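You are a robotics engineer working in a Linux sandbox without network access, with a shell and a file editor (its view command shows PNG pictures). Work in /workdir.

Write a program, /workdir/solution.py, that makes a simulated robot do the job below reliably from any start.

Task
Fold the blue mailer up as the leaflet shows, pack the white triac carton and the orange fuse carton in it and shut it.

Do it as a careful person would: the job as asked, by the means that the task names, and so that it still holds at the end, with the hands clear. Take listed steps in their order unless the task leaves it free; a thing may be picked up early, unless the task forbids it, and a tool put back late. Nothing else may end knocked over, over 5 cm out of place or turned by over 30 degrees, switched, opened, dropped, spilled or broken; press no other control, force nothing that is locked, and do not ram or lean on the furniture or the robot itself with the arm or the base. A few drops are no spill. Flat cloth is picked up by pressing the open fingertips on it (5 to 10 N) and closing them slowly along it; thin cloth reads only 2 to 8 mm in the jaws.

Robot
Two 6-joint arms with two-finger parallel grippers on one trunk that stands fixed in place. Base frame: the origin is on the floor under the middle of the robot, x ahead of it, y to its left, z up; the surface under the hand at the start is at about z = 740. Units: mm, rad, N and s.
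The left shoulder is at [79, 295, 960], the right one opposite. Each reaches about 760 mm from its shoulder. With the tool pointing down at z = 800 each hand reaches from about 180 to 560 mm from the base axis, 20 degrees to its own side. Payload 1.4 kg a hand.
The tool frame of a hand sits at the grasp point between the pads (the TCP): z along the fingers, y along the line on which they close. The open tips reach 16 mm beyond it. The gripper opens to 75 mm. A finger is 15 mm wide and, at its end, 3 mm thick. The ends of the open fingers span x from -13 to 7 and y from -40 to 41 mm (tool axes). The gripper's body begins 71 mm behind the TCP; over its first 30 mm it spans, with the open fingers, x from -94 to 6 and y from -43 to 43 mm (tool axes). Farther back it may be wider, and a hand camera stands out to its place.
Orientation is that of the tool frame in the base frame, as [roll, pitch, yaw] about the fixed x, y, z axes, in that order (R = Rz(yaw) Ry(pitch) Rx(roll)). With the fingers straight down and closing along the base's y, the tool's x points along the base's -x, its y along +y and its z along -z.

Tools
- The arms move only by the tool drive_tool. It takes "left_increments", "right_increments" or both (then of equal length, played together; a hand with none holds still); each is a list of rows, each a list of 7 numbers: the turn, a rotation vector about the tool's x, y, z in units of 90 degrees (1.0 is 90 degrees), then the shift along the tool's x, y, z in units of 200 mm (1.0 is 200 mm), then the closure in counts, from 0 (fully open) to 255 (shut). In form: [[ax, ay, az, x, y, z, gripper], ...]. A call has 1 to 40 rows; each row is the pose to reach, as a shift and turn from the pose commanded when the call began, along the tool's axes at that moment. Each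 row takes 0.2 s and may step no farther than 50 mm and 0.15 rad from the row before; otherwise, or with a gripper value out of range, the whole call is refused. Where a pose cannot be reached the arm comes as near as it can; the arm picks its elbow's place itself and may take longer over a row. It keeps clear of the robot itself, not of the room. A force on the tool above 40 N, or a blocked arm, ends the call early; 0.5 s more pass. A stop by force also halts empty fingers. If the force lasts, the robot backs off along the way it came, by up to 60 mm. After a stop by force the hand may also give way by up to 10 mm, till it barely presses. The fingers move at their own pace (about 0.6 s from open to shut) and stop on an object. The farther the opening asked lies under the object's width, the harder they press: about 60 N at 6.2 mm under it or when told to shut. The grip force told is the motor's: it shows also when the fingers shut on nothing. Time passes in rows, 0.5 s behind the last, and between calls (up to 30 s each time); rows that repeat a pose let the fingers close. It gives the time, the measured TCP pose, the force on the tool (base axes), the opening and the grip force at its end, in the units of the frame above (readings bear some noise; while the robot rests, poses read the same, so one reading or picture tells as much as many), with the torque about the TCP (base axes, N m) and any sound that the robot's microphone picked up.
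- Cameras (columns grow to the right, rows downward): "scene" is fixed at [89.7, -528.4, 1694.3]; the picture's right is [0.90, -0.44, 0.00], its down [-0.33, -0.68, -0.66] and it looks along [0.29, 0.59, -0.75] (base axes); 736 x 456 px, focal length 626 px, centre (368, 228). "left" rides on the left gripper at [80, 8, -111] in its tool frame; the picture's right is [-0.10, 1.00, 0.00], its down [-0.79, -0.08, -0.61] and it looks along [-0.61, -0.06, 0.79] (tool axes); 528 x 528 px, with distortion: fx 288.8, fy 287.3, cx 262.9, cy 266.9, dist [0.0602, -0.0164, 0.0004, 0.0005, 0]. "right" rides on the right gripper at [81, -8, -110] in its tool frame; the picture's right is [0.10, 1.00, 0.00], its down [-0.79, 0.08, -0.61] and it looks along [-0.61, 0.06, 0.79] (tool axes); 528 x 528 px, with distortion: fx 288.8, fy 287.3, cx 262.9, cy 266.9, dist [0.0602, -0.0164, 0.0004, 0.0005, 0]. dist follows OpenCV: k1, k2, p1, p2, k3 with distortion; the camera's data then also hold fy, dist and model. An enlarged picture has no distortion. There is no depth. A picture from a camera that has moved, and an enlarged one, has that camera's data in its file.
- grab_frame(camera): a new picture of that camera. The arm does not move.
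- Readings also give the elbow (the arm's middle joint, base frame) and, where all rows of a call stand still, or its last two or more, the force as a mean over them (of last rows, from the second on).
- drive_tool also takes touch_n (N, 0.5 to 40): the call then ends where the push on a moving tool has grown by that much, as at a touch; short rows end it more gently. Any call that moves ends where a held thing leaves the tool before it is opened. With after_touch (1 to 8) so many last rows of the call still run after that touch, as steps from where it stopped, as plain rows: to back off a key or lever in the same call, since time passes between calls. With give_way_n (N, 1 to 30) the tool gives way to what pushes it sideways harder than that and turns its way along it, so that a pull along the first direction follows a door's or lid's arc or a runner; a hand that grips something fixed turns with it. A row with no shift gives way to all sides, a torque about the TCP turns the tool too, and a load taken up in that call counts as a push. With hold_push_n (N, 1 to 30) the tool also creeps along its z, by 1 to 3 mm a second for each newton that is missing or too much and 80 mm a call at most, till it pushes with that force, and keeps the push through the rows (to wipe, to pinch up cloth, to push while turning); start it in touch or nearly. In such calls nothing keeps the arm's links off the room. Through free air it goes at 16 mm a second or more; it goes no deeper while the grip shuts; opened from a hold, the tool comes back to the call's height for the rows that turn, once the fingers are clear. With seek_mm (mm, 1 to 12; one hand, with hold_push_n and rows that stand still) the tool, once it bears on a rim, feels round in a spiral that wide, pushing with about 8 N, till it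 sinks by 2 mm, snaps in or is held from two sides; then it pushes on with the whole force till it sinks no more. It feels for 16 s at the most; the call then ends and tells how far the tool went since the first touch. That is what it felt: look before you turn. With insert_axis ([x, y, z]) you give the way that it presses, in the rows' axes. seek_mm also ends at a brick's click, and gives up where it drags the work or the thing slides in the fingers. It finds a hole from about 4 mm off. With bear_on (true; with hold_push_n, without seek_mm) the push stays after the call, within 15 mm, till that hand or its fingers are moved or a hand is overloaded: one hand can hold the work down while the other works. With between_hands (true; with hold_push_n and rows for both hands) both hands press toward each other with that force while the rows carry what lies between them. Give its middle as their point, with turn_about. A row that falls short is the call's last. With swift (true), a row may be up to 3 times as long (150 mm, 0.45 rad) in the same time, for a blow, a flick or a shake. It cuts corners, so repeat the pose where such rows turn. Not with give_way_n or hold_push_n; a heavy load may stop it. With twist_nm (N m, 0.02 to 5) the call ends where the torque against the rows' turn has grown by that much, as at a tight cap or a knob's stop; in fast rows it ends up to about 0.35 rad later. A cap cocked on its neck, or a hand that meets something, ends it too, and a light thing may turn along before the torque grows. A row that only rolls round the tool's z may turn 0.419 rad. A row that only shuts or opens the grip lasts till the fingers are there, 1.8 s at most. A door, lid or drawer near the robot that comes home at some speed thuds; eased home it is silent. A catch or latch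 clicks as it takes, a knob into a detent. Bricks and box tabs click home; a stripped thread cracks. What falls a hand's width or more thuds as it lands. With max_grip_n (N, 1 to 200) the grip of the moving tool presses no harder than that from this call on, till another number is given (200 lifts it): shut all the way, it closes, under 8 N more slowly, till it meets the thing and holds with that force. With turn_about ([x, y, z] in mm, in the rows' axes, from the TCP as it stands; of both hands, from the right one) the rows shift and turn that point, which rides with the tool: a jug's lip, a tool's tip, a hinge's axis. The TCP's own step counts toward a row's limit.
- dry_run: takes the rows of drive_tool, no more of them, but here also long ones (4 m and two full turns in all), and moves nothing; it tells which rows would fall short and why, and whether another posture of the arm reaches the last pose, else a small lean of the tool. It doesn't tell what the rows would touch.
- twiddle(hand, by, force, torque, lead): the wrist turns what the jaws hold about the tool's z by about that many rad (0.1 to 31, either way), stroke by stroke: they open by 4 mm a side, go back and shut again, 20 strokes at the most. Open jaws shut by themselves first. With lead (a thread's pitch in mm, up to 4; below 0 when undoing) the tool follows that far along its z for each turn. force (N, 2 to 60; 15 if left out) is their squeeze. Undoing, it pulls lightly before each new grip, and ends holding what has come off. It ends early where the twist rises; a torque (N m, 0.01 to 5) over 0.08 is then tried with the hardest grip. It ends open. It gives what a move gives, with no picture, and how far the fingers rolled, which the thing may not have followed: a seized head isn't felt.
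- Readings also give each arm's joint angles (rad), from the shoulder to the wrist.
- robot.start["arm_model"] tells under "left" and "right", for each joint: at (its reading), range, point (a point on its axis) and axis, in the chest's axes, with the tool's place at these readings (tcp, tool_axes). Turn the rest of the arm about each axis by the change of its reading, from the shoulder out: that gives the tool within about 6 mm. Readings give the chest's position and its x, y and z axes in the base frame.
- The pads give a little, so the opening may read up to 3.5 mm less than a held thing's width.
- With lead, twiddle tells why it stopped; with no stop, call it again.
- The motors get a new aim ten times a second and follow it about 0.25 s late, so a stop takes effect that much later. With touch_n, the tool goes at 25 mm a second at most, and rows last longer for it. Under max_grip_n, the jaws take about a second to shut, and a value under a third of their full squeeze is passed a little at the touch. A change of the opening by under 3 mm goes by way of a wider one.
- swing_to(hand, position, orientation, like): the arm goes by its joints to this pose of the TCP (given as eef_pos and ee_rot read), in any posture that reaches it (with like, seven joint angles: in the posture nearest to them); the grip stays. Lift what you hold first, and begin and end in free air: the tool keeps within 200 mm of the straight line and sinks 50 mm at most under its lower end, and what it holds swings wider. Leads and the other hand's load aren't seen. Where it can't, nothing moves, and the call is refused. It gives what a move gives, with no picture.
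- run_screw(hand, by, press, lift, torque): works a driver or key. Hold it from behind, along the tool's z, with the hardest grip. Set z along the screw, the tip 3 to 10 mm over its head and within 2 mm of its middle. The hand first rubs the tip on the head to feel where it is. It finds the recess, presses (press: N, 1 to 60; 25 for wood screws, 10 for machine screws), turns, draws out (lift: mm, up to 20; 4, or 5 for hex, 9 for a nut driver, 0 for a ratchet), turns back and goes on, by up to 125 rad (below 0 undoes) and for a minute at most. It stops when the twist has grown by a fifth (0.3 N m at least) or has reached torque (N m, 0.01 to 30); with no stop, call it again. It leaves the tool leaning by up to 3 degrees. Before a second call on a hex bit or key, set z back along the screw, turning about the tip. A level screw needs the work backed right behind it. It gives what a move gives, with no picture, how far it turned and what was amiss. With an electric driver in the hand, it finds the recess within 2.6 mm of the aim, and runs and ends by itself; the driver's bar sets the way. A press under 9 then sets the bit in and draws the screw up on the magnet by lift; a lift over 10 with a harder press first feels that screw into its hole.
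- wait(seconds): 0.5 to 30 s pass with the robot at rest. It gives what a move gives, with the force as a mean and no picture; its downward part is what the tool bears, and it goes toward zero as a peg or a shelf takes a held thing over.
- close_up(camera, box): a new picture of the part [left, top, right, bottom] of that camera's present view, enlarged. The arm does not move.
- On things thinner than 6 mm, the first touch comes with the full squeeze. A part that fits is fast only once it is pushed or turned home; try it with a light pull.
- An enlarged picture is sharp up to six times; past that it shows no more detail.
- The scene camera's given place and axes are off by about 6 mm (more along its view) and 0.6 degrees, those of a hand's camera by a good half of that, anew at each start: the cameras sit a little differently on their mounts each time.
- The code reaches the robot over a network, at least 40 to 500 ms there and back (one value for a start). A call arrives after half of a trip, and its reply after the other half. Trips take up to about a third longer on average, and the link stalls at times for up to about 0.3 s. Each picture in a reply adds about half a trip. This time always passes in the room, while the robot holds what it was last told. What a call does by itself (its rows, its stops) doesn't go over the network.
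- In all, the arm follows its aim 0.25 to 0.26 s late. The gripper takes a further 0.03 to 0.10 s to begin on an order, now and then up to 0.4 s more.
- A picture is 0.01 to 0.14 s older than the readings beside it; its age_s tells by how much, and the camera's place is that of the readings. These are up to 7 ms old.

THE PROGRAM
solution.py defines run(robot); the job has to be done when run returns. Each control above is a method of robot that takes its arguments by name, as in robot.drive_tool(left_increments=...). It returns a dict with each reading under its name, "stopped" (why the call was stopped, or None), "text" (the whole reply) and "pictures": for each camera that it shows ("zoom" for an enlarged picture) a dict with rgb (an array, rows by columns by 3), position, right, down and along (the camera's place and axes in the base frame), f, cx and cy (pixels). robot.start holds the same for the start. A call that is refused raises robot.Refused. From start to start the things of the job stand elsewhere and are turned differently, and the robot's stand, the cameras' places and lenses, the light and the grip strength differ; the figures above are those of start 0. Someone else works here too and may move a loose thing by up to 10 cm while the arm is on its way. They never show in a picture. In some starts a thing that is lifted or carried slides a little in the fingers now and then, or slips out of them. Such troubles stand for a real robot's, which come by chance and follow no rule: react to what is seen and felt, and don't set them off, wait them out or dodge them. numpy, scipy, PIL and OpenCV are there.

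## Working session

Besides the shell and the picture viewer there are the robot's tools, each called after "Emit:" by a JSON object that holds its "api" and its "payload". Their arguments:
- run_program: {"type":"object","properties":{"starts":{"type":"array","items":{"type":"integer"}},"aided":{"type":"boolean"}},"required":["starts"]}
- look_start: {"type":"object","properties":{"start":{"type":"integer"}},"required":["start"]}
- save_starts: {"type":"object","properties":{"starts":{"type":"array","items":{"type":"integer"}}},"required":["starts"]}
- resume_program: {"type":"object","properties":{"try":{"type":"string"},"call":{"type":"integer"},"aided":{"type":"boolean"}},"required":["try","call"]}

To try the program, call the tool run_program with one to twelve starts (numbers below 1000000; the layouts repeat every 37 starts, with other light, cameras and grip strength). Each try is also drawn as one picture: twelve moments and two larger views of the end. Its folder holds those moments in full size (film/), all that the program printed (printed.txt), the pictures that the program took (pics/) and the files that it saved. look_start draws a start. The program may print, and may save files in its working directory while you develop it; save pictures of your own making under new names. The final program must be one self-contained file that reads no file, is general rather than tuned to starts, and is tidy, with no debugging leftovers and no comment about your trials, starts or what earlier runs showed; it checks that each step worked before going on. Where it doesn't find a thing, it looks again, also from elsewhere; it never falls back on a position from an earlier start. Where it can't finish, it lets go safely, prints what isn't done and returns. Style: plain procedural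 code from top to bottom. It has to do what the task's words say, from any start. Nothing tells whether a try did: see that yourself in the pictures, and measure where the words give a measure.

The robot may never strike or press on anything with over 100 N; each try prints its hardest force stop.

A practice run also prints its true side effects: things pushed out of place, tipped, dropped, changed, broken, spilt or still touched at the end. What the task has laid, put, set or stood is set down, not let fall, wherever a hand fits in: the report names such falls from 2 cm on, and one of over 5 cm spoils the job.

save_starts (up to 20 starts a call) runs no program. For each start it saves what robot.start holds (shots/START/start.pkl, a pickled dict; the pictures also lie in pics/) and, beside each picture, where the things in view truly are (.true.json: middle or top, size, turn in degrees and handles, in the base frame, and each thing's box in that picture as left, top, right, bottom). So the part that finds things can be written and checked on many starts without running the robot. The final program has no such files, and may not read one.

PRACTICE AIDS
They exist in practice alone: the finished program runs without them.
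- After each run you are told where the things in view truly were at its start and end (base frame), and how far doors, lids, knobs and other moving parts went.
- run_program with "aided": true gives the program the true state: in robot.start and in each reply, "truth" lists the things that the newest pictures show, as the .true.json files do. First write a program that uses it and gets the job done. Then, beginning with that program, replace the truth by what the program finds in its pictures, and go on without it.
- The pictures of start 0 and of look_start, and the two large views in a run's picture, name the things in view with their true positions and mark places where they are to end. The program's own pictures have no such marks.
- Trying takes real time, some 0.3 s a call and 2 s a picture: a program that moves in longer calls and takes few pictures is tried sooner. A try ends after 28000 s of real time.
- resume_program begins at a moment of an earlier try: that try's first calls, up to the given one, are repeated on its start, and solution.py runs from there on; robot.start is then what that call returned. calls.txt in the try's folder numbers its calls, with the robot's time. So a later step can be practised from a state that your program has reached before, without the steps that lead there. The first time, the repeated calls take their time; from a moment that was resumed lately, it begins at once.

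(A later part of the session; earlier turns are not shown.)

Emit:
{"api": "run_program", "payload": {"starts": [16,19,37,38,39,40,43,44,46,47,48,11], "aided": true}}

```text
start 16: the program ran to its end; ended at 1070 s after 527 calls; force stops 2, the hardest at 40 N; side effects: none; picture: runs/067_start16/film.png
truly, at the start (base frame, mm): blue mailer middle [344.0, 189.0, 741.0], turned -91.0 degrees; white triac carton middle [406.0, -176.0, 749.0], turned -93.0 degrees; blue mailer inside top [348.0, 189.0, 743.0], turned -91.0 degrees; orange fuse carton middle [537.0, -52.0, 749.0], turned 33.0 degrees; scrap tray middle [335.0, -405.0, 751.0], turned -90.0 degrees; blue mailer front wall middle [258.0, 190.0, 741.0], turned to -0.0 degrees (shut 90.0, open 0.0); blue mailer left outer wall middle [346.0, 313.0, 741.0], turned to -0.0 degrees (shut 90.0, open 0.0); blue mailer left front ear middle [260.0, 304.0, 741.0], turned to -0.0 degrees (shut 90.0, open 0.0); blue mailer back wall middle [431.0, 188.0, 741.0], turned to -0.0 degrees (shut 90.0, open 0.0); blue mailer left wall top middle [346.0, 346.0, 741.0], turned to 0.0 degrees (shut 90.0, open 0.0); blue mailer left back ear middle [431.0, 303.0, 741.0], turned to 0.0 degrees (shut 90.0, open 0.0); blue mailer left inner wall middle [346.0, 380.0, 741.0], turned to 0.0 degrees (shut 90.0, open 0.0); blue mailer right outer wall middle [343.0, 65.0, 741.0], turned to -0.0 degrees (shut 90.0, open 0.0); blue mailer right front ear middle [257.0, 75.0, 741.0], turned to -0.0 degrees (shut 90.0, open 0.0); red thumb nut middle [503.0, -370.0, 790.0], turned -90.0 degrees; cartridge fuse middle [369.0, -580.0, 751.0], turned -90.0 degrees
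truly, at the end (base frame, mm): white triac carton middle [388.0, 158.0, 752.0], turned -174.0 degrees; scrap tray middle [335.0, -405.0, 751.0], turned -90.0 degrees; cartridge fuse middle [369.0, -580.0, 751.0], turned -90.0 degrees; scorched processor middle [335.0, -225.0, 757.0], turned -90.0 degrees; red thumb nut middle [503.0, -370.0, 790.0], turned -90.0 degrees; chip stand middle [335.0, -225.0, 747.0], turned -90.0 degrees; fuse rest middle [390.0, -580.0, 745.0], turned -90.0 degrees; blue mailer left wall top middle [379.0, 214.0, 803.0], turned to 81.3 degrees (shut 90.0, open 0.0); cartridge fuse middle [413.0, -580.0, 751.0], turned -90.0 degrees; blue mailer left front ear middle [346.0, 211.0, 772.0], turned to 89.5 degrees (shut 90.0, open 0.0); finned cooler middle [503.0, -320.0, 780.0], turned -90.0 degrees; blue mailer left outer wall middle [379.0, 217.0, 772.0], turned to 89.6 degrees (shut 90.0, open 0.0); processor middle [503.0, -320.0, 764.0], turned -90.0 degrees; blue mailer left inner wall middle [379.0, 210.0, 774.0], turned to 98.0 degrees (shut 90.0, open 0.0); blue mailer left lid wing middle [380.0, 205.0, 778.0], turned to 92.3 degrees (shut 90.0, open 0.0); mainboard middle [495.0, -320.0, 760.0], turned -90.0 degrees
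truly, parts that move: blue mailer front wall turns from 90 (shut) to 0 (open) degrees: -0 at the start, -0 to 147 on the way, 87.3 at the end; blue mailer left outer wall turns from 90 (shut) to 0 (open) degrees: -0 at the start, -0 to 90.4 on the way, 89.6 at the end; blue mailer left front ear turns from 90 (shut) to 0 (open) degrees: -0 at the start, -27.9 to 153.9 on the way, 89.5 at the end; blue mailer back wall turns from 90 (shut) to 0 (open) degrees: -0 at the start, -0 to 146.5 on the way, 91.3 at the end; blue mailer left wall top turns from 90 (shut) to 0 (open) degrees: 0 at the start, 0 to 95.5 on the way, 81.3 at the end; blue mailer left back ear turns from 90 (shut) to 0 (open) degrees: 0 at the start, -24.3 to 151.1 on the way, 89.5 at the end; blue mailer left inner wall turns from 90 (shut) to 0 (open) degrees: 0 at the start, 0 to 111.7 on the way, 98 at the end; blue mailer right outer wall turns from 90 (shut) to 0 (open) degrees: -0 at the start, -0 to 90.4 on the way, 89.6 at the end
The mailer is folded, packed and shut.

start 19: the program ran to its end; ended at 999 s after 448 calls; force stops 0; side effects: none; picture: runs/067_start19/film.png
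truly, at the start (base frame, mm): blue mailer middle [389.0, 195.0, 741.0], turned -80.0 degrees; white triac carton middle [512.0, -124.0, 749.0], turned 123.0 degrees; blue mailer inside top [393.0, 196.0, 743.0], turned -80.0 degrees; orange fuse carton middle [358.0, -125.0, 749.0], turned -51.0 degrees; scrap tray middle [335.0, -405.0, 751.0], turned -90.0 degrees; blue mailer left outer wall middle [368.0, 317.0, 741.0], turned to -0.0 degrees (shut 90.0, open 0.0); blue mailer left front ear middle [285.0, 293.0, 741.0], turned to -0.0 degrees (shut 90.0, open 0.0); blue mailer left wall top middle [362.0, 351.0, 741.0], turned to 0.0 degrees (shut 90.0, open 0.0); cartridge fuse middle [369.0, -580.0, 751.0], turned -90.0 degrees; red thumb nut middle [503.0, -370.0, 790.0], turned -90.0 degrees; blue mailer front wall middle [304.0, 180.0, 741.0], turned to 0.0 degrees (shut 90.0, open 0.0); cartridge fuse middle [413.0, -580.0, 751.0], turned -90.0 degrees; fuse rest middle [390.0, -580.0, 745.0], turned -90.0 degrees; blue mailer left inner wall middle [356.0, 383.0, 741.0], turned to 0.0 degrees (shut 90.0, open 0.0); blue mailer left back ear middle [454.0, 323.0, 741.0], turned to 0.0 degrees (shut 90.0, open 0.0); blue mailer back wall middle [475.0, 210.0, 741.0], turned to -0.0 degrees (shut 90.0, open 0.0)
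truly, at the end (base frame, mm): white triac carton middle [400.0, 157.0, 752.0], turned 4.0 degrees; scrap tray middle [335.0, -405.0, 751.0], turned -90.0 degrees; cartridge fuse middle [369.0, -580.0, 751.0], turned -90.0 degrees; scorched processor middle [335.0, -225.0, 757.0], turned -90.0 degrees; blue mailer left wall top middle [394.0, 213.0, 803.0], turned to 80.4 degrees (shut 90.0, open 0.0); fuse rest middle [390.0, -580.0, 745.0], turned -90.0 degrees; blue mailer left front ear middle [361.0, 212.0, 772.0], turned to 89.5 degrees (shut 90.0, open 0.0); red thumb nut middle [503.0, -370.0, 790.0], turned -90.0 degrees; chip stand middle [335.0, -225.0, 747.0], turned -90.0 degrees; cartridge fuse middle [413.0, -580.0, 751.0], turned -90.0 degrees; blue mailer left outer wall middle [394.0, 216.0, 772.0], turned to 89.6 degrees (shut 90.0, open 0.0); blue mailer left inner wall middle [394.0, 209.0, 774.0], turned to 98.9 degrees (shut 90.0, open 0.0); blue mailer left lid wing middle [395.0, 205.0, 778.0], turned to 90.8 degrees (shut 90.0, open 0.0); finned cooler middle [503.0, -320.0, 780.0], turned -90.0 degrees; processor middle [503.0, -320.0, 764.0], turned -90.0 degrees; mainboard middle [495.0, -320.0, 760.0], turned -90.0 degrees
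truly, parts that move: blue mailer left outer wall turns from 90 (shut) to 0 (open) degrees: -0 at the start, -0 to 90.4 on the way, 89.6 at the end; blue mailer left front ear turns from 90 (shut) to 0 (open) degrees: -0 at the start, -27.6 to 153.1 on the way, 89.5 at the end; blue mailer left wall top turns from 90 (shut) to 0 (open) degrees: 0 at the start, 0 to 98.5 on the way, 80.4 at the end; blue mailer front wall turns from 90 (shut) to 0 (open) degrees: 0 at the start, 0 to 146.3 on the way, 87.2 at the end; blue mailer left inner wall turns from 90 (shut) to 0 (open) degrees: 0 at the start, 0 to 110.5 on the way, 98.9 at the end; blue mailer left back ear turns from 90 (shut) to 0 (open) degrees: 0 at the start, -27.8 to 150.8 on the way, 89.5 at the end; blue mailer back wall turns from 90 (shut) to 0 (open) degrees: -0 at the start, -0 to 148.1 on the way, 91.3 at the end; blue mailer right outer wall turns from 90 (shut) to 0 (open) degrees: -0 at the start, -0 to 90.4 on the way, 89.6 at the end
The mailer is folded, packed and shut.

start 37: the program ran to its end; ended at 1185 s after 623 calls; force stops 0; side effects: none; picture: runs/067_start37/film.png
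truly, at the start (base frame, mm): blue mailer middle [379.0, 131.0, 741.0], turned -107.0 degrees; white triac carton middle [344.0, -134.0, 749.0], turned 2.0 degrees; blue mailer inside top [383.0, 130.0, 743.0], turned -107.0 degrees; orange fuse carton middle [470.0, -114.0, 749.0], turned -42.0 degrees; blue mailer front wall middle [296.0, 157.0, 741.0], turned to 0.0 degrees (shut 90.0, open 0.0); cartridge fuse middle [369.0, -580.0, 751.0], turned -90.0 degrees; cartridge fuse middle [413.0, -580.0, 751.0], turned -90.0 degrees; fuse rest middle [390.0, -580.0, 745.0], turned -90.0 degrees; scrap tray middle [335.0, -405.0, 751.0], turned -90.0 degrees; blue mailer right front ear middle [263.0, 47.0, 741.0], turned to -0.0 degrees (shut 90.0, open 0.0); blue mailer right outer wall middle [342.0, 13.0, 741.0], turned to -0.0 degrees (shut 90.0, open 0.0); blue mailer left front ear middle [331.0, 266.0, 741.0], turned to -0.0 degrees (shut 90.0, open 0.0); ring choke middle [365.0, -650.0, 746.0], turned -90.0 degrees; blue mailer right wall top middle [333.0, -20.0, 741.0], turned to 0.0 degrees (shut 90.0, open 0.0); blue mailer back wall middle [462.0, 106.0, 741.0], turned to -0.0 degrees (shut 90.0, open 0.0); blue mailer left outer wall middle [415.0, 250.0, 741.0], turned to -0.0 degrees (shut 90.0, open 0.0)
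truly, at the end (base frame, mm): blue mailer middle [395.0, 119.0, 741.0], turned -85.0 degrees; scrap tray middle [335.0, -405.0, 751.0], turned -90.0 degrees; cartridge fuse middle [369.0, -580.0, 751.0], turned -90.0 degrees; scorched processor middle [335.0, -225.0, 757.0], turned -90.0 degrees; blue mailer left wall top middle [388.0, 209.0, 803.0], turned to 86.0 degrees (shut 90.0, open 0.0); chip stand middle [335.0, -225.0, 747.0], turned -90.0 degrees; blue mailer left front ear middle [355.0, 206.0, 772.0], turned to 89.5 degrees (shut 90.0, open 0.0); fuse rest middle [390.0, -580.0, 745.0], turned -90.0 degrees; red thumb nut middle [503.0, -370.0, 790.0], turned -90.0 degrees; cartridge fuse middle [413.0, -580.0, 751.0], turned -90.0 degrees; blue mailer left outer wall middle [387.0, 213.0, 772.0], turned to 89.6 degrees (shut 90.0, open 0.0); blue mailer left lid wing middle [388.0, 201.0, 780.0], turned to 89.0 degrees (shut 90.0, open 0.0); blue mailer left inner wall middle [388.0, 205.0, 773.0], turned to 93.3 degrees (shut 90.0, open 0.0); finned cooler middle [503.0, -320.0, 780.0], turned -90.0 degrees; processor middle [503.0, -320.0, 764.0], turned -90.0 degrees; ring choke middle [365.0, -650.0, 746.0], turned -90.0 degrees
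truly, parts that move: blue mailer front wall turns from 90 (shut) to 0 (open) degrees: 0 at the start, 0 to 146.1 on the way, 86.9 at the end; blue mailer right front ear turns from 90 (shut) to 0 (open) degrees: -0 at the start, -19 to 153.9 on the way, 89.5 at the end; blue mailer right outer wall turns from 90 (shut) to 0 (open) degrees: -0 at the start, -0 to 90.4 on the way, 89.6 at the end; blue mailer left front ear turns from 90 (shut) to 0 (open) degrees: -0 at the start, -27.2 to 152.2 on the way, 89.5 at the end; blue mailer right wall top turns from 90 (shut) to 0 (open) degrees: 0 at the start, 0 to 99.1 on the way, 80.6 at the end; blue mailer back wall turns from 90 (shut) to 0 (open) degrees: -0 at the start, -0 to 147.4 on the way, 91.3 at the end; blue mailer left outer wall turns from 90 (shut) to 0 (open) degrees: -0 at the start, -0 to 90.4 on the way, 89.6 at the end; blue mailer left back ear turns from 90 (shut) to 0 (open) degrees: 0 at the start, -27.3 to 155.6 on the way, 89.5 at the end
The mailer is folded, packed and shut.

start 38: the program ran to its end; ended at 865 s after 439 calls; force stops 0; side effects: none; picture: runs/067_start38/film.png
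truly, at the start (base frame, mm): blue mailer middle [400.0, 34.0, 741.0], turned -110.0 degrees; white triac carton middle [378.0, -233.0, 749.0], turned -153.0 degrees; blue mailer inside top [404.0, 32.0, 743.0], turned -110.0 degrees; orange fuse carton middle [561.0, -236.0, 749.0], turned -49.0 degrees; scorched processor middle [335.0, -325.0, 757.0], turned -90.0 degrees; blue mailer right inner wall middle [336.0, -146.0, 741.0], turned to 0.0 degrees (shut 90.0, open 0.0); chip stand middle [335.0, -325.0, 747.0], turned -90.0 degrees; blue mailer right wall top middle [347.0, -115.0, 741.0], turned to 0.0 degrees (shut 90.0, open 0.0); red thumb nut middle [503.0, -370.0, 790.0], turned -90.0 degrees; blue mailer right back ear middle [442.0, -103.0, 741.0], turned to 0.0 degrees (shut 90.0, open 0.0); blue mailer right outer wall middle [358.0, -83.0, 741.0], turned to -0.0 degrees (shut 90.0, open 0.0); blue mailer right lid wing middle [528.0, -123.0, 741.0], turned to 0.0 degrees (shut 90.0, open 0.0); finned cooler middle [503.0, -420.0, 780.0], turned -90.0 degrees; blue mailer right front ear middle [281.0, -45.0, 741.0], turned to -0.0 degrees (shut 90.0, open 0.0); mainboard middle [495.0, -420.0, 760.0], turned -90.0 degrees; red thumb nut middle [503.0, -470.0, 790.0], turned -90.0 degrees
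truly, at the end (base frame, mm): scorched processor middle [335.0, -325.0, 757.0], turned -90.0 degrees; scrap tray middle [335.0, -505.0, 751.0], turned -90.0 degrees; chip stand middle [335.0, -325.0, 747.0], turned -90.0 degrees; red thumb nut middle [503.0, -370.0, 790.0], turned -90.0 degrees; red thumb nut middle [503.0, -470.0, 790.0], turned -90.0 degrees; blue mailer left wall top middle [389.0, 212.0, 803.0], turned to 83.6 degrees (shut 90.0, open 0.0); finned cooler middle [503.0, -420.0, 780.0], turned -90.0 degrees; blue mailer left front ear middle [356.0, 210.0, 772.0], turned to 89.5 degrees (shut 90.0, open 0.0); processor middle [503.0, -420.0, 764.0], turned -90.0 degrees; blue mailer left outer wall middle [388.0, 216.0, 772.0], turned to 89.6 degrees (shut 90.0, open 0.0); mainboard middle [495.0, -420.0, 760.0], turned -90.0 degrees; blue mailer left inner wall middle [389.0, 209.0, 773.0], turned to 95.7 degrees (shut 90.0, open 0.0); blue mailer left lid wing middle [390.0, 204.0, 778.0], turned to 89.8 degrees (shut 90.0, open 0.0); cartridge fuse middle [369.0, -680.0, 751.0], turned -90.0 degrees; fuse rest middle [390.0, -680.0, 745.0], turned -90.0 degrees; cartridge fuse middle [413.0, -680.0, 751.0], turned -90.0 degrees
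truly, parts that move: blue mailer right inner wall turns from 90 (shut) to 0 (open) degrees: 0 at the start, -0.1 to 109.9 on the way, 89.6 at the end; blue mailer right wall top turns from 90 (shut) to 0 (open) degrees: 0 at the start, -0.1 to 98.8 on the way, 89.7 at the end; blue mailer right back ear turns from 90 (shut) to 0 (open) degrees: 0 at the start, -27.8 to 149.7 on the way, 89.5 at the end; blue mailer right outer wall turns from 90 (shut) to 0 (open) degrees: -0 at the start, -0 to 90.4 on the way, 89.5 at the end; blue mailer right lid wing turns from 90 (shut) to 0 (open) degrees: 0 at the start, -10.8 to 162.9 on the way, 92.3 at the end; blue mailer right front ear turns from 90 (shut) to 0 (open) degrees: -0 at the start, -19.8 to 152 on the way, 89.5 at the end; blue mailer left inner wall turns from 90 (shut) to 0 (open) degrees: 0 at the start, 0 to 111.2 on the way, 95.7 at the end; blue mailer left front ear turns from 90 (shut) to 0 (open) degrees: -0 at the start, -27.5 to 154.4 on the way, 89.5 at the end
The mailer is folded, packed and shut.

start 39: the program ran to its end; ended at 886 s after 453 calls; force stops 0; side effects: none; picture: runs/067_start39/film.png
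truly, at the start (base frame, mm): blue mailer middle [368.0, 98.0, 741.0], turned -85.0 degrees; white triac carton middle [603.0, -196.0, 749.0], turned 68.0 degrees; blue mailer inside top [372.0, 99.0, 743.0], turned -85.0 degrees; orange fuse carton middle [418.0, -261.0, 749.0], turned 35.0 degrees; blue mailer front wall middle [282.0, 92.0, 741.0], turned to 0.0 degrees (shut 90.0, open 0.0); blue mailer right front ear middle [292.0, -23.0, 741.0], turned to -0.0 degrees (shut 90.0, open 0.0); blue mailer left front ear middle [274.0, 206.0, 741.0], turned to -0.0 degrees (shut 90.0, open 0.0); blue mailer right outer wall middle [378.0, -25.0, 741.0], turned to -0.0 degrees (shut 90.0, open 0.0); scorched processor middle [335.0, -325.0, 757.0], turned -90.0 degrees; blue mailer right inner wall middle [383.0, -92.0, 741.0], turned to 0.0 degrees (shut 90.0, open 0.0); blue mailer right wall top middle [381.0, -59.0, 741.0], turned to 0.0 degrees (shut 90.0, open 0.0); chip stand middle [335.0, -325.0, 747.0], turned -90.0 degrees; blue mailer left outer wall middle [359.0, 222.0, 741.0], turned to -0.0 degrees (shut 90.0, open 0.0); blue mailer back wall middle [455.0, 105.0, 741.0], turned to -0.0 degrees (shut 90.0, open 0.0); blue mailer right back ear middle [463.0, -9.0, 741.0], turned to 0.0 degrees (shut 90.0, open 0.0); blue mailer left wall top middle [356.0, 256.0, 741.0], turned to 0.0 degrees (shut 90.0, open 0.0)
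truly, at the end (base frame, mm): white triac carton middle [405.0, 157.0, 752.0], turned 6.0 degrees; scorched processor middle [335.0, -325.0, 757.0], turned -90.0 degrees; scrap tray middle [335.0, -505.0, 751.0], turned -90.0 degrees; chip stand middle [335.0, -325.0, 747.0], turned -90.0 degrees; red thumb nut middle [503.0, -370.0, 790.0], turned -90.0 degrees; red thumb nut middle [503.0, -470.0, 790.0], turned -90.0 degrees; finned cooler middle [503.0, -420.0, 780.0], turned -90.0 degrees; blue mailer left wall top middle [395.0, 213.0, 803.0], turned to 81.2 degrees (shut 90.0, open 0.0); blue mailer left front ear middle [362.0, 209.0, 772.0], turned to 89.5 degrees (shut 90.0, open 0.0); processor middle [503.0, -420.0, 764.0], turned -90.0 degrees; mainboard middle [495.0, -420.0, 760.0], turned -90.0 degrees; blue mailer left outer wall middle [395.0, 216.0, 772.0], turned to 89.6 degrees (shut 90.0, open 0.0); blue mailer left inner wall middle [396.0, 209.0, 774.0], turned to 98.1 degrees (shut 90.0, open 0.0); blue mailer left lid wing middle [397.0, 202.0, 778.0], turned to 95.7 degrees (shut 90.0, open 0.0); cartridge fuse middle [369.0, -680.0, 751.0], turned -90.0 degrees; fuse rest middle [390.0, -680.0, 745.0], turned -90.0 degrees
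truly, parts that move: blue mailer front wall turns from 90 (shut) to 0 (open) degrees: 0 at the start, 0 to 146.4 on the way, 87.3 at the end; blue mailer right front ear turns from 90 (shut) to 0 (open) degrees: -0 at the start, -20.3 to 151.9 on the way, 89.5 at the end; blue mailer left front ear turns from 90 (shut) to 0 (open) degrees: -0 at the start, -27.9 to 152.7 on the way, 89.5 at the end; blue mailer right outer wall turns from 90 (shut) to 0 (open) degrees: -0 at the start, -0 to 90.4 on the way, 89.6 at the end; blue mailer right inner wall turns from 90 (shut) to 0 (open) degrees: 0 at the start, -0.1 to 110.1 on the way, 98.2 at the end; blue mailer right wall top turns from 90 (shut) to 0 (open) degrees: 0 at the start, -0.1 to 99.2 on the way, 81.1 at the end; blue mailer left outer wall turns from 90 (shut) to 0 (open) degrees: -0 at the start, -0 to 90.4 on the way, 89.6 at the end; blue mailer back wall turns from 90 (shut) to 0 (open) degrees: -0 at the start, -0 to 148.1 on the way, 91.2 at the end
The mailer is folded, packed and shut.

start 40: the program ran to its end; ended at 938 s after 464 calls; force stops 1, the hardest at 40 N; side effects: none; picture: runs/067_start40/film.png
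truly, at the start (base frame, mm): blue mailer middle [392.0, 69.0, 741.0], turned -108.0 degrees; white triac carton middle [323.0, -235.0, 749.0], turned -163.0 degrees; blue mailer inside top [395.0, 68.0, 743.0], turned -108.0 degrees; orange fuse carton middle [423.0, -232.0, 749.0], turned 35.0 degrees; blue mailer front wall middle [309.0, 96.0, 741.0], turned to 0.0 degrees (shut 90.0, open 0.0); blue mailer right front ear middle [274.0, -13.0, 741.0], turned to -0.0 degrees (shut 90.0, open 0.0); blue mailer right outer wall middle [353.0, -49.0, 741.0], turned to -0.0 degrees (shut 90.0, open 0.0); blue mailer left front ear middle [346.0, 205.0, 741.0], turned to -0.0 degrees (shut 90.0, open 0.0); blue mailer right inner wall middle [332.0, -113.0, 741.0], turned to 0.0 degrees (shut 90.0, open 0.0); blue mailer right wall top middle [342.0, -81.0, 741.0], turned to 0.0 degrees (shut 90.0, open 0.0); blue mailer left outer wall middle [431.0, 187.0, 741.0], turned to -0.0 degrees (shut 90.0, open 0.0); scorched processor middle [335.0, -325.0, 757.0], turned -90.0 degrees; blue mailer back wall middle [474.0, 41.0, 741.0], turned to -0.0 degrees (shut 90.0, open 0.0); blue mailer right back ear middle [437.0, -67.0, 741.0], turned to 0.0 degrees (shut 90.0, open 0.0); chip stand middle [335.0, -325.0, 747.0], turned -90.0 degrees; blue mailer left wall top middle [441.0, 219.0, 741.0], turned to 0.0 degrees (shut 90.0, open 0.0)
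truly, at the end (base frame, mm): blue mailer middle [398.0, 125.0, 741.0], turned -86.0 degrees; white triac carton middle [400.0, 158.0, 752.0], turned -176.0 degrees; blue mailer inside top [402.0, 125.0, 743.0], turned -86.0 degrees; orange fuse carton middle [405.0, 88.0, 752.0], turned 4.0 degrees; scorched processor middle [335.0, -325.0, 757.0], turned -90.0 degrees; scrap tray middle [335.0, -505.0, 751.0], turned -90.0 degrees; chip stand middle [335.0, -325.0, 747.0], turned -90.0 degrees; blue mailer left wall top middle [392.0, 215.0, 803.0], turned to 80.6 degrees (shut 90.0, open 0.0); blue mailer left lid wing middle [389.0, 206.0, 816.0], turned to 91.2 degrees (shut 90.0, open 0.0); red thumb nut middle [503.0, -470.0, 790.0], turned -90.0 degrees; blue mailer left front ear middle [359.0, 212.0, 772.0], turned to 89.5 degrees (shut 90.0, open 0.0); red thumb nut middle [503.0, -370.0, 790.0], turned -90.0 degrees; finned cooler middle [503.0, -420.0, 780.0], turned -90.0 degrees; blue mailer left outer wall middle [391.0, 218.0, 772.0], turned to 89.6 degrees (shut 90.0, open 0.0); processor middle [503.0, -420.0, 764.0], turned -90.0 degrees; blue mailer left inner wall middle [392.0, 211.0, 774.0], turned to 98.7 degrees (shut 90.0, open 0.0)
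truly, parts that move: blue mailer front wall turns from 90 (shut) to 0 (open) degrees: 0 at the start, 0 to 146.3 on the way, 87.3 at the end; blue mailer right front ear turns from 90 (shut) to 0 (open) degrees: -0 at the start, -20.4 to 150.2 on the way, 89.5 at the end; blue mailer right outer wall turns from 90 (shut) to 0 (open) degrees: -0 at the start, -0 to 90.4 on the way, 89.6 at the end; blue mailer left front ear turns from 90 (shut) to 0 (open) degrees: -0 at the start, -27.9 to 152.8 on the way, 89.5 at the end; blue mailer right inner wall turns from 90 (shut) to 0 (open) degrees: 0 at the start, -0.1 to 110.1 on the way, 96.2 at the end; blue mailer right wall top turns from 90 (shut) to 0 (open) degrees: 0 at the start, -0.1 to 99 on the way, 83.1 at the end; blue mailer left outer wall turns from 90 (shut) to 0 (open) degrees: -0 at the start, -0 to 90.4 on the way, 89.6 at the end; blue mailer back wall turns from 90 (shut) to 0 (open) degrees: -0 at the start, -0 to 148.3 on the way, 91.2 at the end
Not done: shut the lid (the lid does not stay shut).

start 43: the program ran to its end; ended at 959 s after 512 calls; force stops 0; side effects: none; picture: runs/067_start43/film.png
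truly, at the start (base frame, mm): blue mailer middle [362.0, 169.0, 741.0], turned -89.0 degrees; white triac carton middle [530.0, -71.0, 749.0], turned -101.0 degrees; blue mailer inside top [366.0, 169.0, 743.0], turned -89.0 degrees; orange fuse carton middle [431.0, -131.0, 749.0], turned -103.0 degrees; scrap tray middle [335.0, -405.0, 751.0], turned -90.0 degrees; blue mailer front wall middle [275.0, 168.0, 741.0], turned to 0.0 degrees (shut 90.0, open 0.0); blue mailer left outer wall middle [360.0, 293.0, 741.0], turned to -0.0 degrees (shut 90.0, open 0.0); blue mailer left front ear middle [275.0, 282.0, 741.0], turned to -0.0 degrees (shut 90.0, open 0.0); blue mailer back wall middle [449.0, 170.0, 741.0], turned to -0.0 degrees (shut 90.0, open 0.0); cartridge fuse middle [369.0, -580.0, 751.0], turned -90.0 degrees; blue mailer left wall top middle [360.0, 326.0, 741.0], turned to 0.0 degrees (shut 90.0, open 0.0); blue mailer left back ear middle [446.0, 284.0, 741.0], turned to 0.0 degrees (shut 90.0, open 0.0); red thumb nut middle [503.0, -370.0, 790.0], turned -90.0 degrees; fuse rest middle [390.0, -580.0, 745.0], turned -90.0 degrees; cartridge fuse middle [413.0, -580.0, 751.0], turned -90.0 degrees; blue mailer left inner wall middle [360.0, 360.0, 741.0], turned to 0.0 degrees (shut 90.0, open 0.0)
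truly, at the end (base frame, mm): scrap tray middle [335.0, -405.0, 751.0], turned -90.0 degrees; cartridge fuse middle [369.0, -580.0, 751.0], turned -90.0 degrees; blue mailer left wall top middle [385.0, 213.0, 803.0], turned to 80.5 degrees (shut 90.0, open 0.0); blue mailer left front ear middle [352.0, 212.0, 772.0], turned to 89.5 degrees (shut 90.0, open 0.0); scorched processor middle [335.0, -225.0, 757.0], turned -90.0 degrees; fuse rest middle [390.0, -580.0, 745.0], turned -90.0 degrees; blue mailer left outer wall middle [385.0, 216.0, 772.0], turned to 89.6 degrees (shut 90.0, open 0.0); red thumb nut middle [503.0, -370.0, 790.0], turned -90.0 degrees; chip stand middle [335.0, -225.0, 747.0], turned -90.0 degrees; cartridge fuse middle [413.0, -580.0, 751.0], turned -90.0 degrees; blue mailer left inner wall middle [385.0, 209.0, 774.0], turned to 98.7 degrees (shut 90.0, open 0.0); blue mailer left lid wing middle [386.0, 204.0, 778.0], turned to 91.5 degrees (shut 90.0, open 0.0); finned cooler middle [503.0, -320.0, 780.0], turned -90.0 degrees; processor middle [503.0, -320.0, 764.0], turned -90.0 degrees; ring choke middle [365.0, -650.0, 746.0], turned -90.0 degrees; mainboard middle [495.0, -320.0, 760.0], turned -90.0 degrees
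truly, parts that move: blue mailer front wall turns from 90 (shut) to 0 (open) degrees: 0 at the start, 0 to 146.4 on the way, 87.8 at the end; blue mailer left outer wall turns from 90 (shut) to 0 (open) degrees: -0 at the start, -0 to 90.4 on the way, 89.6 at the end; blue mailer left front ear turns from 90 (shut) to 0 (open) degrees: -0 at the start, -27.9 to 154.3 on the way, 89.5 at the end; blue mailer back wall turns from 90 (shut) to 0 (open) degrees: -0 at the start, -0 to 148.2 on the way, 91.3 at the end; blue mailer left wall top turns from 90 (shut) to 0 (open) degrees: 0 at the start, 0 to 98.1 on the way, 80.5 at the end; blue mailer left back ear turns from 90 (shut) to 0 (open) degrees: 0 at the start, -27.9 to 144.9 on the way, 89.5 at the end; blue mailer left inner wall turns from 90 (shut) to 0 (open) degrees: 0 at the start, 0 to 110.2 on the way, 98.7 at the end; blue mailer right back ear turns from 90 (shut) to 0 (open) degrees: 0 at the start, -27.9 to 151.9 on the way, 89.5 at the end
The mailer is folded, packed and shut.

start 44: the program ran to its end; ended at 971 s after 509 calls; force stops 0; side effects: none; picture: runs/067_start44/film.png
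truly, at the start (base frame, mm): blue mailer middle [334.0, 206.0, 741.0], turned -95.0 degrees; white triac carton middle [323.0, -107.0, 749.0], turned -31.0 degrees; blue mailer inside top [338.0, 206.0, 743.0], turned -95.0 degrees; orange fuse carton middle [479.0, -70.0, 749.0], turned 49.0 degrees; scrap tray middle [335.0, -405.0, 751.0], turned -90.0 degrees; blue mailer left outer wall middle [346.0, 329.0, 741.0], turned to -0.0 degrees (shut 90.0, open 0.0); blue mailer left wall top middle [349.0, 363.0, 741.0], turned to 0.0 degrees (shut 90.0, open 0.0); blue mailer left back ear middle [430.0, 313.0, 741.0], turned to 0.0 degrees (shut 90.0, open 0.0); blue mailer left inner wall middle [352.0, 396.0, 741.0], turned to 0.0 degrees (shut 90.0, open 0.0); blue mailer left front ear middle [259.0, 328.0, 741.0], turned to -0.0 degrees (shut 90.0, open 0.0); blue mailer back wall middle [421.0, 198.0, 741.0], turned to -0.0 degrees (shut 90.0, open 0.0); blue mailer left lid wing middle [516.0, 294.0, 741.0], turned to 0.0 degrees (shut 90.0, open 0.0); red thumb nut middle [503.0, -370.0, 790.0], turned -90.0 degrees; scorched processor middle [335.0, -225.0, 757.0], turned -90.0 degrees; blue mailer front wall middle [248.0, 214.0, 741.0], turned to -0.0 degrees (shut 90.0, open 0.0); cartridge fuse middle [369.0, -580.0, 751.0], turned -90.0 degrees
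truly, at the end (base frame, mm): white triac carton middle [389.0, 163.0, 752.0], turned -177.0 degrees; scrap tray middle [335.0, -405.0, 751.0], turned -90.0 degrees; cartridge fuse middle [369.0, -580.0, 751.0], turned -90.0 degrees; blue mailer left wall top middle [379.0, 219.0, 803.0], turned to 80.6 degrees (shut 90.0, open 0.0); scorched processor middle [335.0, -225.0, 757.0], turned -90.0 degrees; blue mailer left front ear middle [346.0, 217.0, 772.0], turned to 89.5 degrees (shut 90.0, open 0.0); red thumb nut middle [503.0, -370.0, 790.0], turned -90.0 degrees; fuse rest middle [390.0, -580.0, 745.0], turned -90.0 degrees; chip stand middle [335.0, -225.0, 747.0], turned -90.0 degrees; cartridge fuse middle [413.0, -580.0, 751.0], turned -90.0 degrees; blue mailer left outer wall middle [379.0, 222.0, 772.0], turned to 89.6 degrees (shut 90.0, open 0.0); blue mailer left inner wall middle [379.0, 215.0, 774.0], turned to 98.6 degrees (shut 90.0, open 0.0); blue mailer left lid wing middle [380.0, 211.0, 778.0], turned to 90.3 degrees (shut 90.0, open 0.0); finned cooler middle [503.0, -320.0, 780.0], turned -90.0 degrees; processor middle [503.0, -320.0, 764.0], turned -90.0 degrees; mainboard middle [495.0, -320.0, 760.0], turned -90.0 degrees
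truly, parts that move: blue mailer left outer wall turns from 90 (shut) to 0 (open) degrees: -0 at the start, -0 to 90.4 on the way, 89.6 at the end; blue mailer left wall top turns from 90 (shut) to 0 (open) degrees: 0 at the start, -0.1 to 98.4 on the way, 80.6 at the end; blue mailer left back ear turns from 90 (shut) to 0 (open) degrees: 0 at the start, -27.8 to 149.4 on the way, 89.5 at the end; blue mailer left inner wall turns from 90 (shut) to 0 (open) degrees: 0 at the start, -0.1 to 110.7 on the way, 98.6 at the end; blue mailer left front ear turns from 90 (shut) to 0 (open) degrees: -0 at the start, -24 to 149.9 on the way, 89.5 at the end; blue mailer back wall turns from 90 (shut) to 0 (open) degrees: -0 at the start, -0 to 148 on the way, 91.2 at the end; blue mailer left lid wing turns from 90 (shut) to 0 (open) degrees: 0 at the start, 0 to 160.6 on the way, 90.3 at the end; blue mailer front wall turns from 90 (shut) to 0 (open) degrees: -0 at the start, -0 to 145 on the way, 86.9 at the end
The mailer is folded, packed and shut.

start 46: the program ran to its end; ended at 985 s after 475 calls; force stops 1, the hardest at 40 N; side effects: none; picture: runs/067_start46/film.png
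truly, at the start (base frame, mm): blue mailer middle [396.0, 77.0, 741.0], turned -65.0 degrees; white triac carton middle [496.0, -202.0, 749.0], turned 170.0 degrees; blue mailer inside top [399.0, 79.0, 743.0], turned -65.0 degrees; orange fuse carton middle [618.0, -65.0, 749.0], turned 93.0 degrees; blue mailer left outer wall middle [344.0, 190.0, 741.0], turned to -0.0 degrees (shut 90.0, open 0.0); blue mailer left wall top middle [329.0, 220.0, 741.0], turned to 0.0 degrees (shut 90.0, open 0.0); blue mailer left inner wall middle [315.0, 250.0, 741.0], turned to 0.0 degrees (shut 90.0, open 0.0); blue mailer left back ear middle [425.0, 217.0, 741.0], turned to 0.0 degrees (shut 90.0, open 0.0); blue mailer left front ear middle [270.0, 145.0, 741.0], turned to -0.0 degrees (shut 90.0, open 0.0); scrap tray middle [335.0, -455.0, 751.0], turned -90.0 degrees; blue mailer back wall middle [475.0, 114.0, 741.0], turned to -0.0 degrees (shut 90.0, open 0.0); blue mailer front wall middle [317.0, 41.0, 741.0], turned to 0.0 degrees (shut 90.0, open 0.0); blue mailer left lid wing middle [509.0, 245.0, 741.0], turned to 0.0 degrees (shut 90.0, open 0.0); blue mailer lid middle [552.0, 150.0, 741.0], turned to -0.0 degrees (shut 90.0, open 0.0); scorched processor middle [335.0, -275.0, 757.0], turned -90.0 degrees; red thumb nut middle [503.0, -420.0, 790.0], turned -90.0 degrees
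truly, at the end (base frame, mm): scrap tray middle [335.0, -455.0, 751.0], turned -90.0 degrees; scorched processor middle [335.0, -275.0, 757.0], turned -90.0 degrees; chip stand middle [335.0, -275.0, 747.0], turned -90.0 degrees; red thumb nut middle [503.0, -420.0, 790.0], turned -90.0 degrees; blue mailer left wall top middle [402.0, 215.0, 803.0], turned to 80.2 degrees (shut 90.0, open 0.0); blue mailer left front ear middle [369.0, 215.0, 772.0], turned to 89.5 degrees (shut 90.0, open 0.0); finned cooler middle [503.0, -370.0, 780.0], turned -90.0 degrees; blue mailer left outer wall middle [402.0, 218.0, 772.0], turned to 89.6 degrees (shut 90.0, open 0.0); red thumb nut middle [503.0, -320.0, 790.0], turned -90.0 degrees; processor middle [503.0, -370.0, 764.0], turned -90.0 degrees; blue mailer left inner wall middle [402.0, 211.0, 774.0], turned to 99.0 degrees (shut 90.0, open 0.0); cartridge fuse middle [369.0, -630.0, 751.0], turned -90.0 degrees; blue mailer left lid wing middle [403.0, 205.0, 778.0], turned to 94.5 degrees (shut 90.0, open 0.0); mainboard middle [495.0, -370.0, 760.0], turned -90.0 degrees; fuse rest middle [390.0, -630.0, 745.0], turned -90.0 degrees; cartridge fuse middle [413.0, -630.0, 751.0], turned -90.0 degrees
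truly, parts that move: blue mailer left outer wall turns from 90 (shut) to 0 (open) degrees: -0 at the start, -0 to 90.4 on the way, 89.6 at the end; blue mailer left wall top turns from 90 (shut) to 0 (open) degrees: 0 at the start, 0 to 98.4 on the way, 80.2 at the end; blue mailer left inner wall turns from 90 (shut) to 0 (open) degrees: 0 at the start, 0 to 111.7 on the way, 99 at the end; blue mailer left back ear turns from 90 (shut) to 0 (open) degrees: 0 at the start, -27.8 to 152.5 on the way, 89.5 at the end; blue mailer left front ear turns from 90 (shut) to 0 (open) degrees: -0 at the start, -27.9 to 154.3 on the way, 89.5 at the end; blue mailer back wall turns from 90 (shut) to 0 (open) degrees: -0 at the start, -0 to 148 on the way, 91.3 at the end; blue mailer front wall turns from 90 (shut) to 0 (open) degrees: 0 at the start, 0 to 146.6 on the way, 87.4 at the end; blue mailer left lid wing turns from 90 (shut) to 0 (open) degrees: 0 at the start, 0 to 164.9 on the way, 94.5 at the end
The mailer is folded, packed and shut.

start 47: the program ran to its end; ended at 815 s after 421 calls; force stops 0; side effects: none; picture: runs/067_start47/film.png
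truly, at the start (base frame, mm): blue mailer middle [403.0, 125.0, 741.0], turned -101.0 degrees; white triac carton middle [602.0, -236.0, 749.0], turned -163.0 degrees; blue mailer inside top [407.0, 124.0, 743.0], turned -101.0 degrees; orange fuse carton middle [494.0, -170.0, 749.0], turned 103.0 degrees; scrap tray middle [385.0, -455.0, 751.0], turned -90.0 degrees; cartridge fuse middle [419.0, -630.0, 751.0], turned -90.0 degrees; fuse rest middle [440.0, -630.0, 745.0], turned -90.0 degrees; cartridge fuse middle [463.0, -630.0, 751.0], turned -90.0 degrees; blue mailer front wall middle [318.0, 141.0, 741.0], turned to 0.0 degrees (shut 90.0, open 0.0); ring choke middle [415.0, -700.0, 746.0], turned -90.0 degrees; blue mailer right front ear middle [297.0, 28.0, 741.0], turned to -0.0 degrees (shut 90.0, open 0.0); red thumb nut middle [553.0, -420.0, 790.0], turned -90.0 degrees; ring choke middle [475.0, -700.0, 746.0], turned -90.0 degrees; blue mailer right outer wall middle [379.0, 3.0, 741.0], turned to -0.0 degrees (shut 90.0, open 0.0); triac module middle [415.0, -765.0, 757.0], turned -90.0 degrees; blue mailer left front ear middle [341.0, 254.0, 741.0], turned to -0.0 degrees (shut 90.0, open 0.0)
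truly, at the end (base frame, mm): white triac carton middle [397.0, 162.0, 752.0], turned -179.0 degrees; scrap tray middle [385.0, -455.0, 751.0], turned -90.0 degrees; scorched processor middle [385.0, -275.0, 757.0], turned -90.0 degrees; chip stand middle [385.0, -275.0, 747.0], turned -90.0 degrees; blue mailer left wall top middle [393.0, 217.0, 803.0], turned to 81.2 degrees (shut 90.0, open 0.0); blue mailer left front ear middle [360.0, 217.0, 772.0], turned to 89.5 degrees (shut 90.0, open 0.0); blue mailer left outer wall middle [393.0, 221.0, 772.0], turned to 89.6 degrees (shut 90.0, open 0.0); blue mailer left inner wall middle [393.0, 214.0, 774.0], turned to 98.0 degrees (shut 90.0, open 0.0); blue mailer left lid wing middle [393.0, 209.0, 778.0], turned to 91.0 degrees (shut 90.0, open 0.0); cartridge fuse middle [419.0, -630.0, 751.0], turned -90.0 degrees; red thumb nut middle [553.0, -420.0, 790.0], turned -90.0 degrees; fuse rest middle [440.0, -630.0, 745.0], turned -90.0 degrees; finned cooler middle [553.0, -370.0, 780.0], turned -90.0 degrees; blue mailer front wall middle [336.0, 126.0, 772.0], turned to 87.1 degrees (shut 90.0, open 0.0); red thumb nut middle [553.0, -320.0, 790.0], turned -90.0 degrees; blue mailer tuck flap middle [340.0, 126.0, 771.0], turned to 88.5 degrees (shut 90.0, open 0.0)
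truly, parts that move: blue mailer front wall turns from 90 (shut) to 0 (open) degrees: 0 at the start, 0 to 146.2 on the way, 87.1 at the end; blue mailer right front ear turns from 90 (shut) to 0 (open) degrees: -0 at the start, -20.1 to 155.1 on the way, 89.5 at the end; blue mailer right outer wall turns from 90 (shut) to 0 (open) degrees: -0 at the start, -0 to 90.4 on the way, 89.6 at the end; blue mailer left front ear turns from 90 (shut) to 0 (open) degrees: -0 at the start, -27.3 to 153 on the way, 89.5 at the end; blue mailer right wall top turns from 90 (shut) to 0 (open) degrees: 0 at the start, -0.2 to 99 on the way, 83.8 at the end; blue mailer back wall turns from 90 (shut) to 0 (open) degrees: -0 at the start, -0 to 147.8 on the way, 91.3 at the end; blue mailer left outer wall turns from 90 (shut) to 0 (open) degrees: -0 at the start, -0.6 to 90.4 on the way, 89.6 at the end; blue mailer left back ear turns from 90 (shut) to 0 (open) degrees: 0 at the start, -27.8 to 152.4 on the way, 89.5 at the end
The mailer is folded, packed and shut.

start 48: the program ran to its end; ended at 1046 s after 533 calls; force stops 0; side effects: none; picture: runs/067_start48/film.png
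truly, at the start (base frame, mm): blue mailer middle [490.0, 36.0, 741.0], turned -123.0 degrees; white triac carton middle [525.0, -308.0, 749.0], turned 157.0 degrees; blue mailer inside top [494.0, 34.0, 743.0], turned -123.0 degrees; orange fuse carton middle [621.0, -211.0, 749.0], turned -34.0 degrees; blue mailer front wall middle [417.0, 83.0, 741.0], turned to 0.0 degrees (shut 90.0, open 0.0); scrap tray middle [435.0, -555.0, 751.0], turned -90.0 degrees; blue mailer right front ear middle [356.0, -14.0, 741.0], turned to -0.0 degrees (shut 90.0, open 0.0); blue mailer left front ear middle [480.0, 179.0, 741.0], turned to -0.0 degrees (shut 90.0, open 0.0); blue mailer right outer wall middle [423.0, -68.0, 741.0], turned to -0.0 degrees (shut 90.0, open 0.0); cartridge fuse middle [469.0, -730.0, 751.0], turned -90.0 degrees; blue mailer right wall top middle [405.0, -97.0, 741.0], turned to 0.0 degrees (shut 90.0, open 0.0); scorched processor middle [435.0, -375.0, 757.0], turned -90.0 degrees; blue mailer right inner wall middle [387.0, -125.0, 741.0], turned to 0.0 degrees (shut 90.0, open 0.0); chip stand middle [435.0, -375.0, 747.0], turned -90.0 degrees; fuse rest middle [490.0, -730.0, 745.0], turned -90.0 degrees; blue mailer left outer wall middle [557.0, 141.0, 741.0], turned to -0.0 degrees (shut 90.0, open 0.0)
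truly, at the end (base frame, mm): white triac carton middle [397.0, 145.0, 752.0], turned 179.0 degrees; scorched processor middle [435.0, -375.0, 757.0], turned -90.0 degrees; chip stand middle [435.0, -375.0, 747.0], turned -90.0 degrees; blue mailer left wall top middle [396.0, 201.0, 803.0], turned to 80.5 degrees (shut 90.0, open 0.0); blue mailer left front ear middle [363.0, 201.0, 772.0], turned to 89.5 degrees (shut 90.0, open 0.0); scrap tray middle [435.0, -555.0, 751.0], turned -90.0 degrees; blue mailer left outer wall middle [396.0, 204.0, 772.0], turned to 89.6 degrees (shut 90.0, open 0.0); blue mailer left inner wall middle [396.0, 197.0, 774.0], turned to 98.8 degrees (shut 90.0, open 0.0); blue mailer left lid wing middle [398.0, 191.0, 778.0], turned to 94.9 degrees (shut 90.0, open 0.0); blue mailer front wall middle [337.0, 111.0, 772.0], turned to 87.4 degrees (shut 90.0, open 0.0); blue mailer tuck flap middle [342.0, 111.0, 771.0], turned to 86.4 degrees (shut 90.0, open 0.0); blue mailer lid middle [397.0, 111.0, 800.0], turned to 92.9 degrees (shut 90.0, open 0.0); red thumb nut middle [603.0, -420.0, 790.0], turned -90.0 degrees; blue mailer back wall middle [452.0, 111.0, 772.0], turned to 89.4 degrees (shut 90.0, open 0.0); finned cooler middle [603.0, -470.0, 780.0], turned -90.0 degrees; red thumb nut middle [603.0, -520.0, 790.0], turned -90.0 degrees
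truly, parts that move: blue mailer front wall turns from 90 (shut) to 0 (open) degrees: 0 at the start, -1 to 145 on the way, 87.4 at the end; blue mailer right front ear turns from 90 (shut) to 0 (open) degrees: -0 at the start, -17 to 150.2 on the way, 89.5 at the end; blue mailer left front ear turns from 90 (shut) to 0 (open) degrees: -0 at the start, -23.9 to 154 on the way, 89.5 at the end; blue mailer right outer wall turns from 90 (shut) to 0 (open) degrees: -0 at the start, -0 to 90.4 on the way, 89.6 at the end; blue mailer right wall top turns from 90 (shut) to 0 (open) degrees: 0 at the start, -0.1 to 96.9 on the way, 83.7 at the end; blue mailer right inner wall turns from 90 (shut) to 0 (open) degrees: 0 at the start, -0.1 to 110.5 on the way, 95.6 at the end; blue mailer left outer wall turns from 90 (shut) to 0 (open) degrees: -0 at the start, -0 to 90.4 on the way, 89.6 at the end; blue mailer left wall top turns from 90 (shut) to 0 (open) degrees: 0 at the start, 0 to 91.8 on the way, 80.5 at the end
The mailer is folded, packed and shut.

start 11: the program ran to its end; ended at 974 s after 517 calls; force stops 1, the hardest at 40 N; side effects: none; picture: runs/067_start11/film.png
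truly, at the start (base frame, mm): blue mailer middle [490.0, 36.0, 741.0], turned -123.0 degrees; white triac carton middle [525.0, -308.0, 749.0], turned 157.0 degrees; blue mailer inside top [494.0, 34.0, 743.0], turned -123.0 degrees; orange fuse carton middle [621.0, -211.0, 749.0], turned -34.0 degrees; scrap tray middle [435.0, -555.0, 751.0], turned -90.0 degrees; scorched processor middle [435.0, -375.0, 757.0], turned -90.0 degrees; chip stand middle [435.0, -375.0, 747.0], turned -90.0 degrees; blue mailer left front ear middle [480.0, 179.0, 741.0], turned to -0.0 degrees (shut 90.0, open 0.0); cartridge fuse middle [469.0, -730.0, 751.0], turned -90.0 degrees; blue mailer left inner wall middle [593.0, 197.0, 741.0], turned to 0.0 degrees (shut 90.0, open 0.0); red thumb nut middle [603.0, -520.0, 790.0], turned -90.0 degrees; fuse rest middle [490.0, -730.0, 745.0], turned -90.0 degrees; blue mailer left wall top middle [575.0, 169.0, 741.0], turned to 0.0 degrees (shut 90.0, open 0.0); red thumb nut middle [603.0, -420.0, 790.0], turned -90.0 degrees; finned cooler middle [603.0, -470.0, 780.0], turned -90.0 degrees; cartridge fuse middle [513.0, -730.0, 751.0], turned -90.0 degrees
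truly, at the end (base frame, mm): scorched processor middle [435.0, -375.0, 757.0], turned -90.0 degrees; chip stand middle [435.0, -375.0, 747.0], turned -90.0 degrees; blue mailer left wall top middle [391.0, 201.0, 803.0], turned to 80.7 degrees (shut 90.0, open 0.0); blue mailer left front ear middle [359.0, 200.0, 771.0], turned to 89.5 degrees (shut 90.0, open 0.0); blue mailer left outer wall middle [391.0, 204.0, 772.0], turned to 89.6 degrees (shut 90.0, open 0.0); scrap tray middle [435.0, -555.0, 751.0], turned -90.0 degrees; blue mailer left inner wall middle [391.0, 197.0, 774.0], turned to 98.5 degrees (shut 90.0, open 0.0); blue mailer left lid wing middle [392.0, 190.0, 778.0], turned to 94.7 degrees (shut 90.0, open 0.0); blue mailer front wall middle [334.0, 110.0, 772.0], turned to 88.5 degrees (shut 90.0, open 0.0); blue mailer tuck flap middle [338.0, 110.0, 771.0], turned to 88.2 degrees (shut 90.0, open 0.0); blue mailer lid middle [392.0, 110.0, 800.0], turned to 91.3 degrees (shut 90.0, open 0.0); red thumb nut middle [603.0, -420.0, 790.0], turned -90.0 degrees; blue mailer back wall middle [447.0, 111.0, 772.0], turned to 91.0 degrees (shut 90.0, open 0.0); finned cooler middle [603.0, -470.0, 780.0], turned -90.0 degrees; red thumb nut middle [603.0, -520.0, 790.0], turned -90.0 degrees; mainboard middle [595.0, -470.0, 760.0], turned -90.0 degrees
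truly, parts that move: blue mailer left front ear turns from 90 (shut) to 0 (open) degrees: -0 at the start, -23.8 to 155.3 on the way, 89.5 at the end; blue mailer left inner wall turns from 90 (shut) to 0 (open) degrees: 0 at the start, 0 to 113 on the way, 98.5 at the end; blue mailer left wall top turns from 90 (shut) to 0 (open) degrees: 0 at the start, 0 to 98.7 on the way, 80.7 at the end; blue mailer right inner wall turns from 90 (shut) to 0 (open) degrees: 0 at the start, -0.1 to 111.7 on the way, 94.7 at the end; blue mailer right wall top turns from 90 (shut) to 0 (open) degrees: 0 at the start, -0.2 to 98.9 on the way, 84.6 at the end; blue mailer front wall turns from 90 (shut) to 0 (open) degrees: 0 at the start, -1.3 to 144.9 on the way, 88.5 at the end; blue mailer left outer wall turns from 90 (shut) to 0 (open) degrees: -0 at the start, -1.3 to 90.4 on the way, 89.6 at the end; blue mailer right front ear turns from 90 (shut) to 0 (open) degrees: -0 at the start, -15.6 to 153.6 on the way, 89.5 at the end
The mailer is folded, packed and shut.
```

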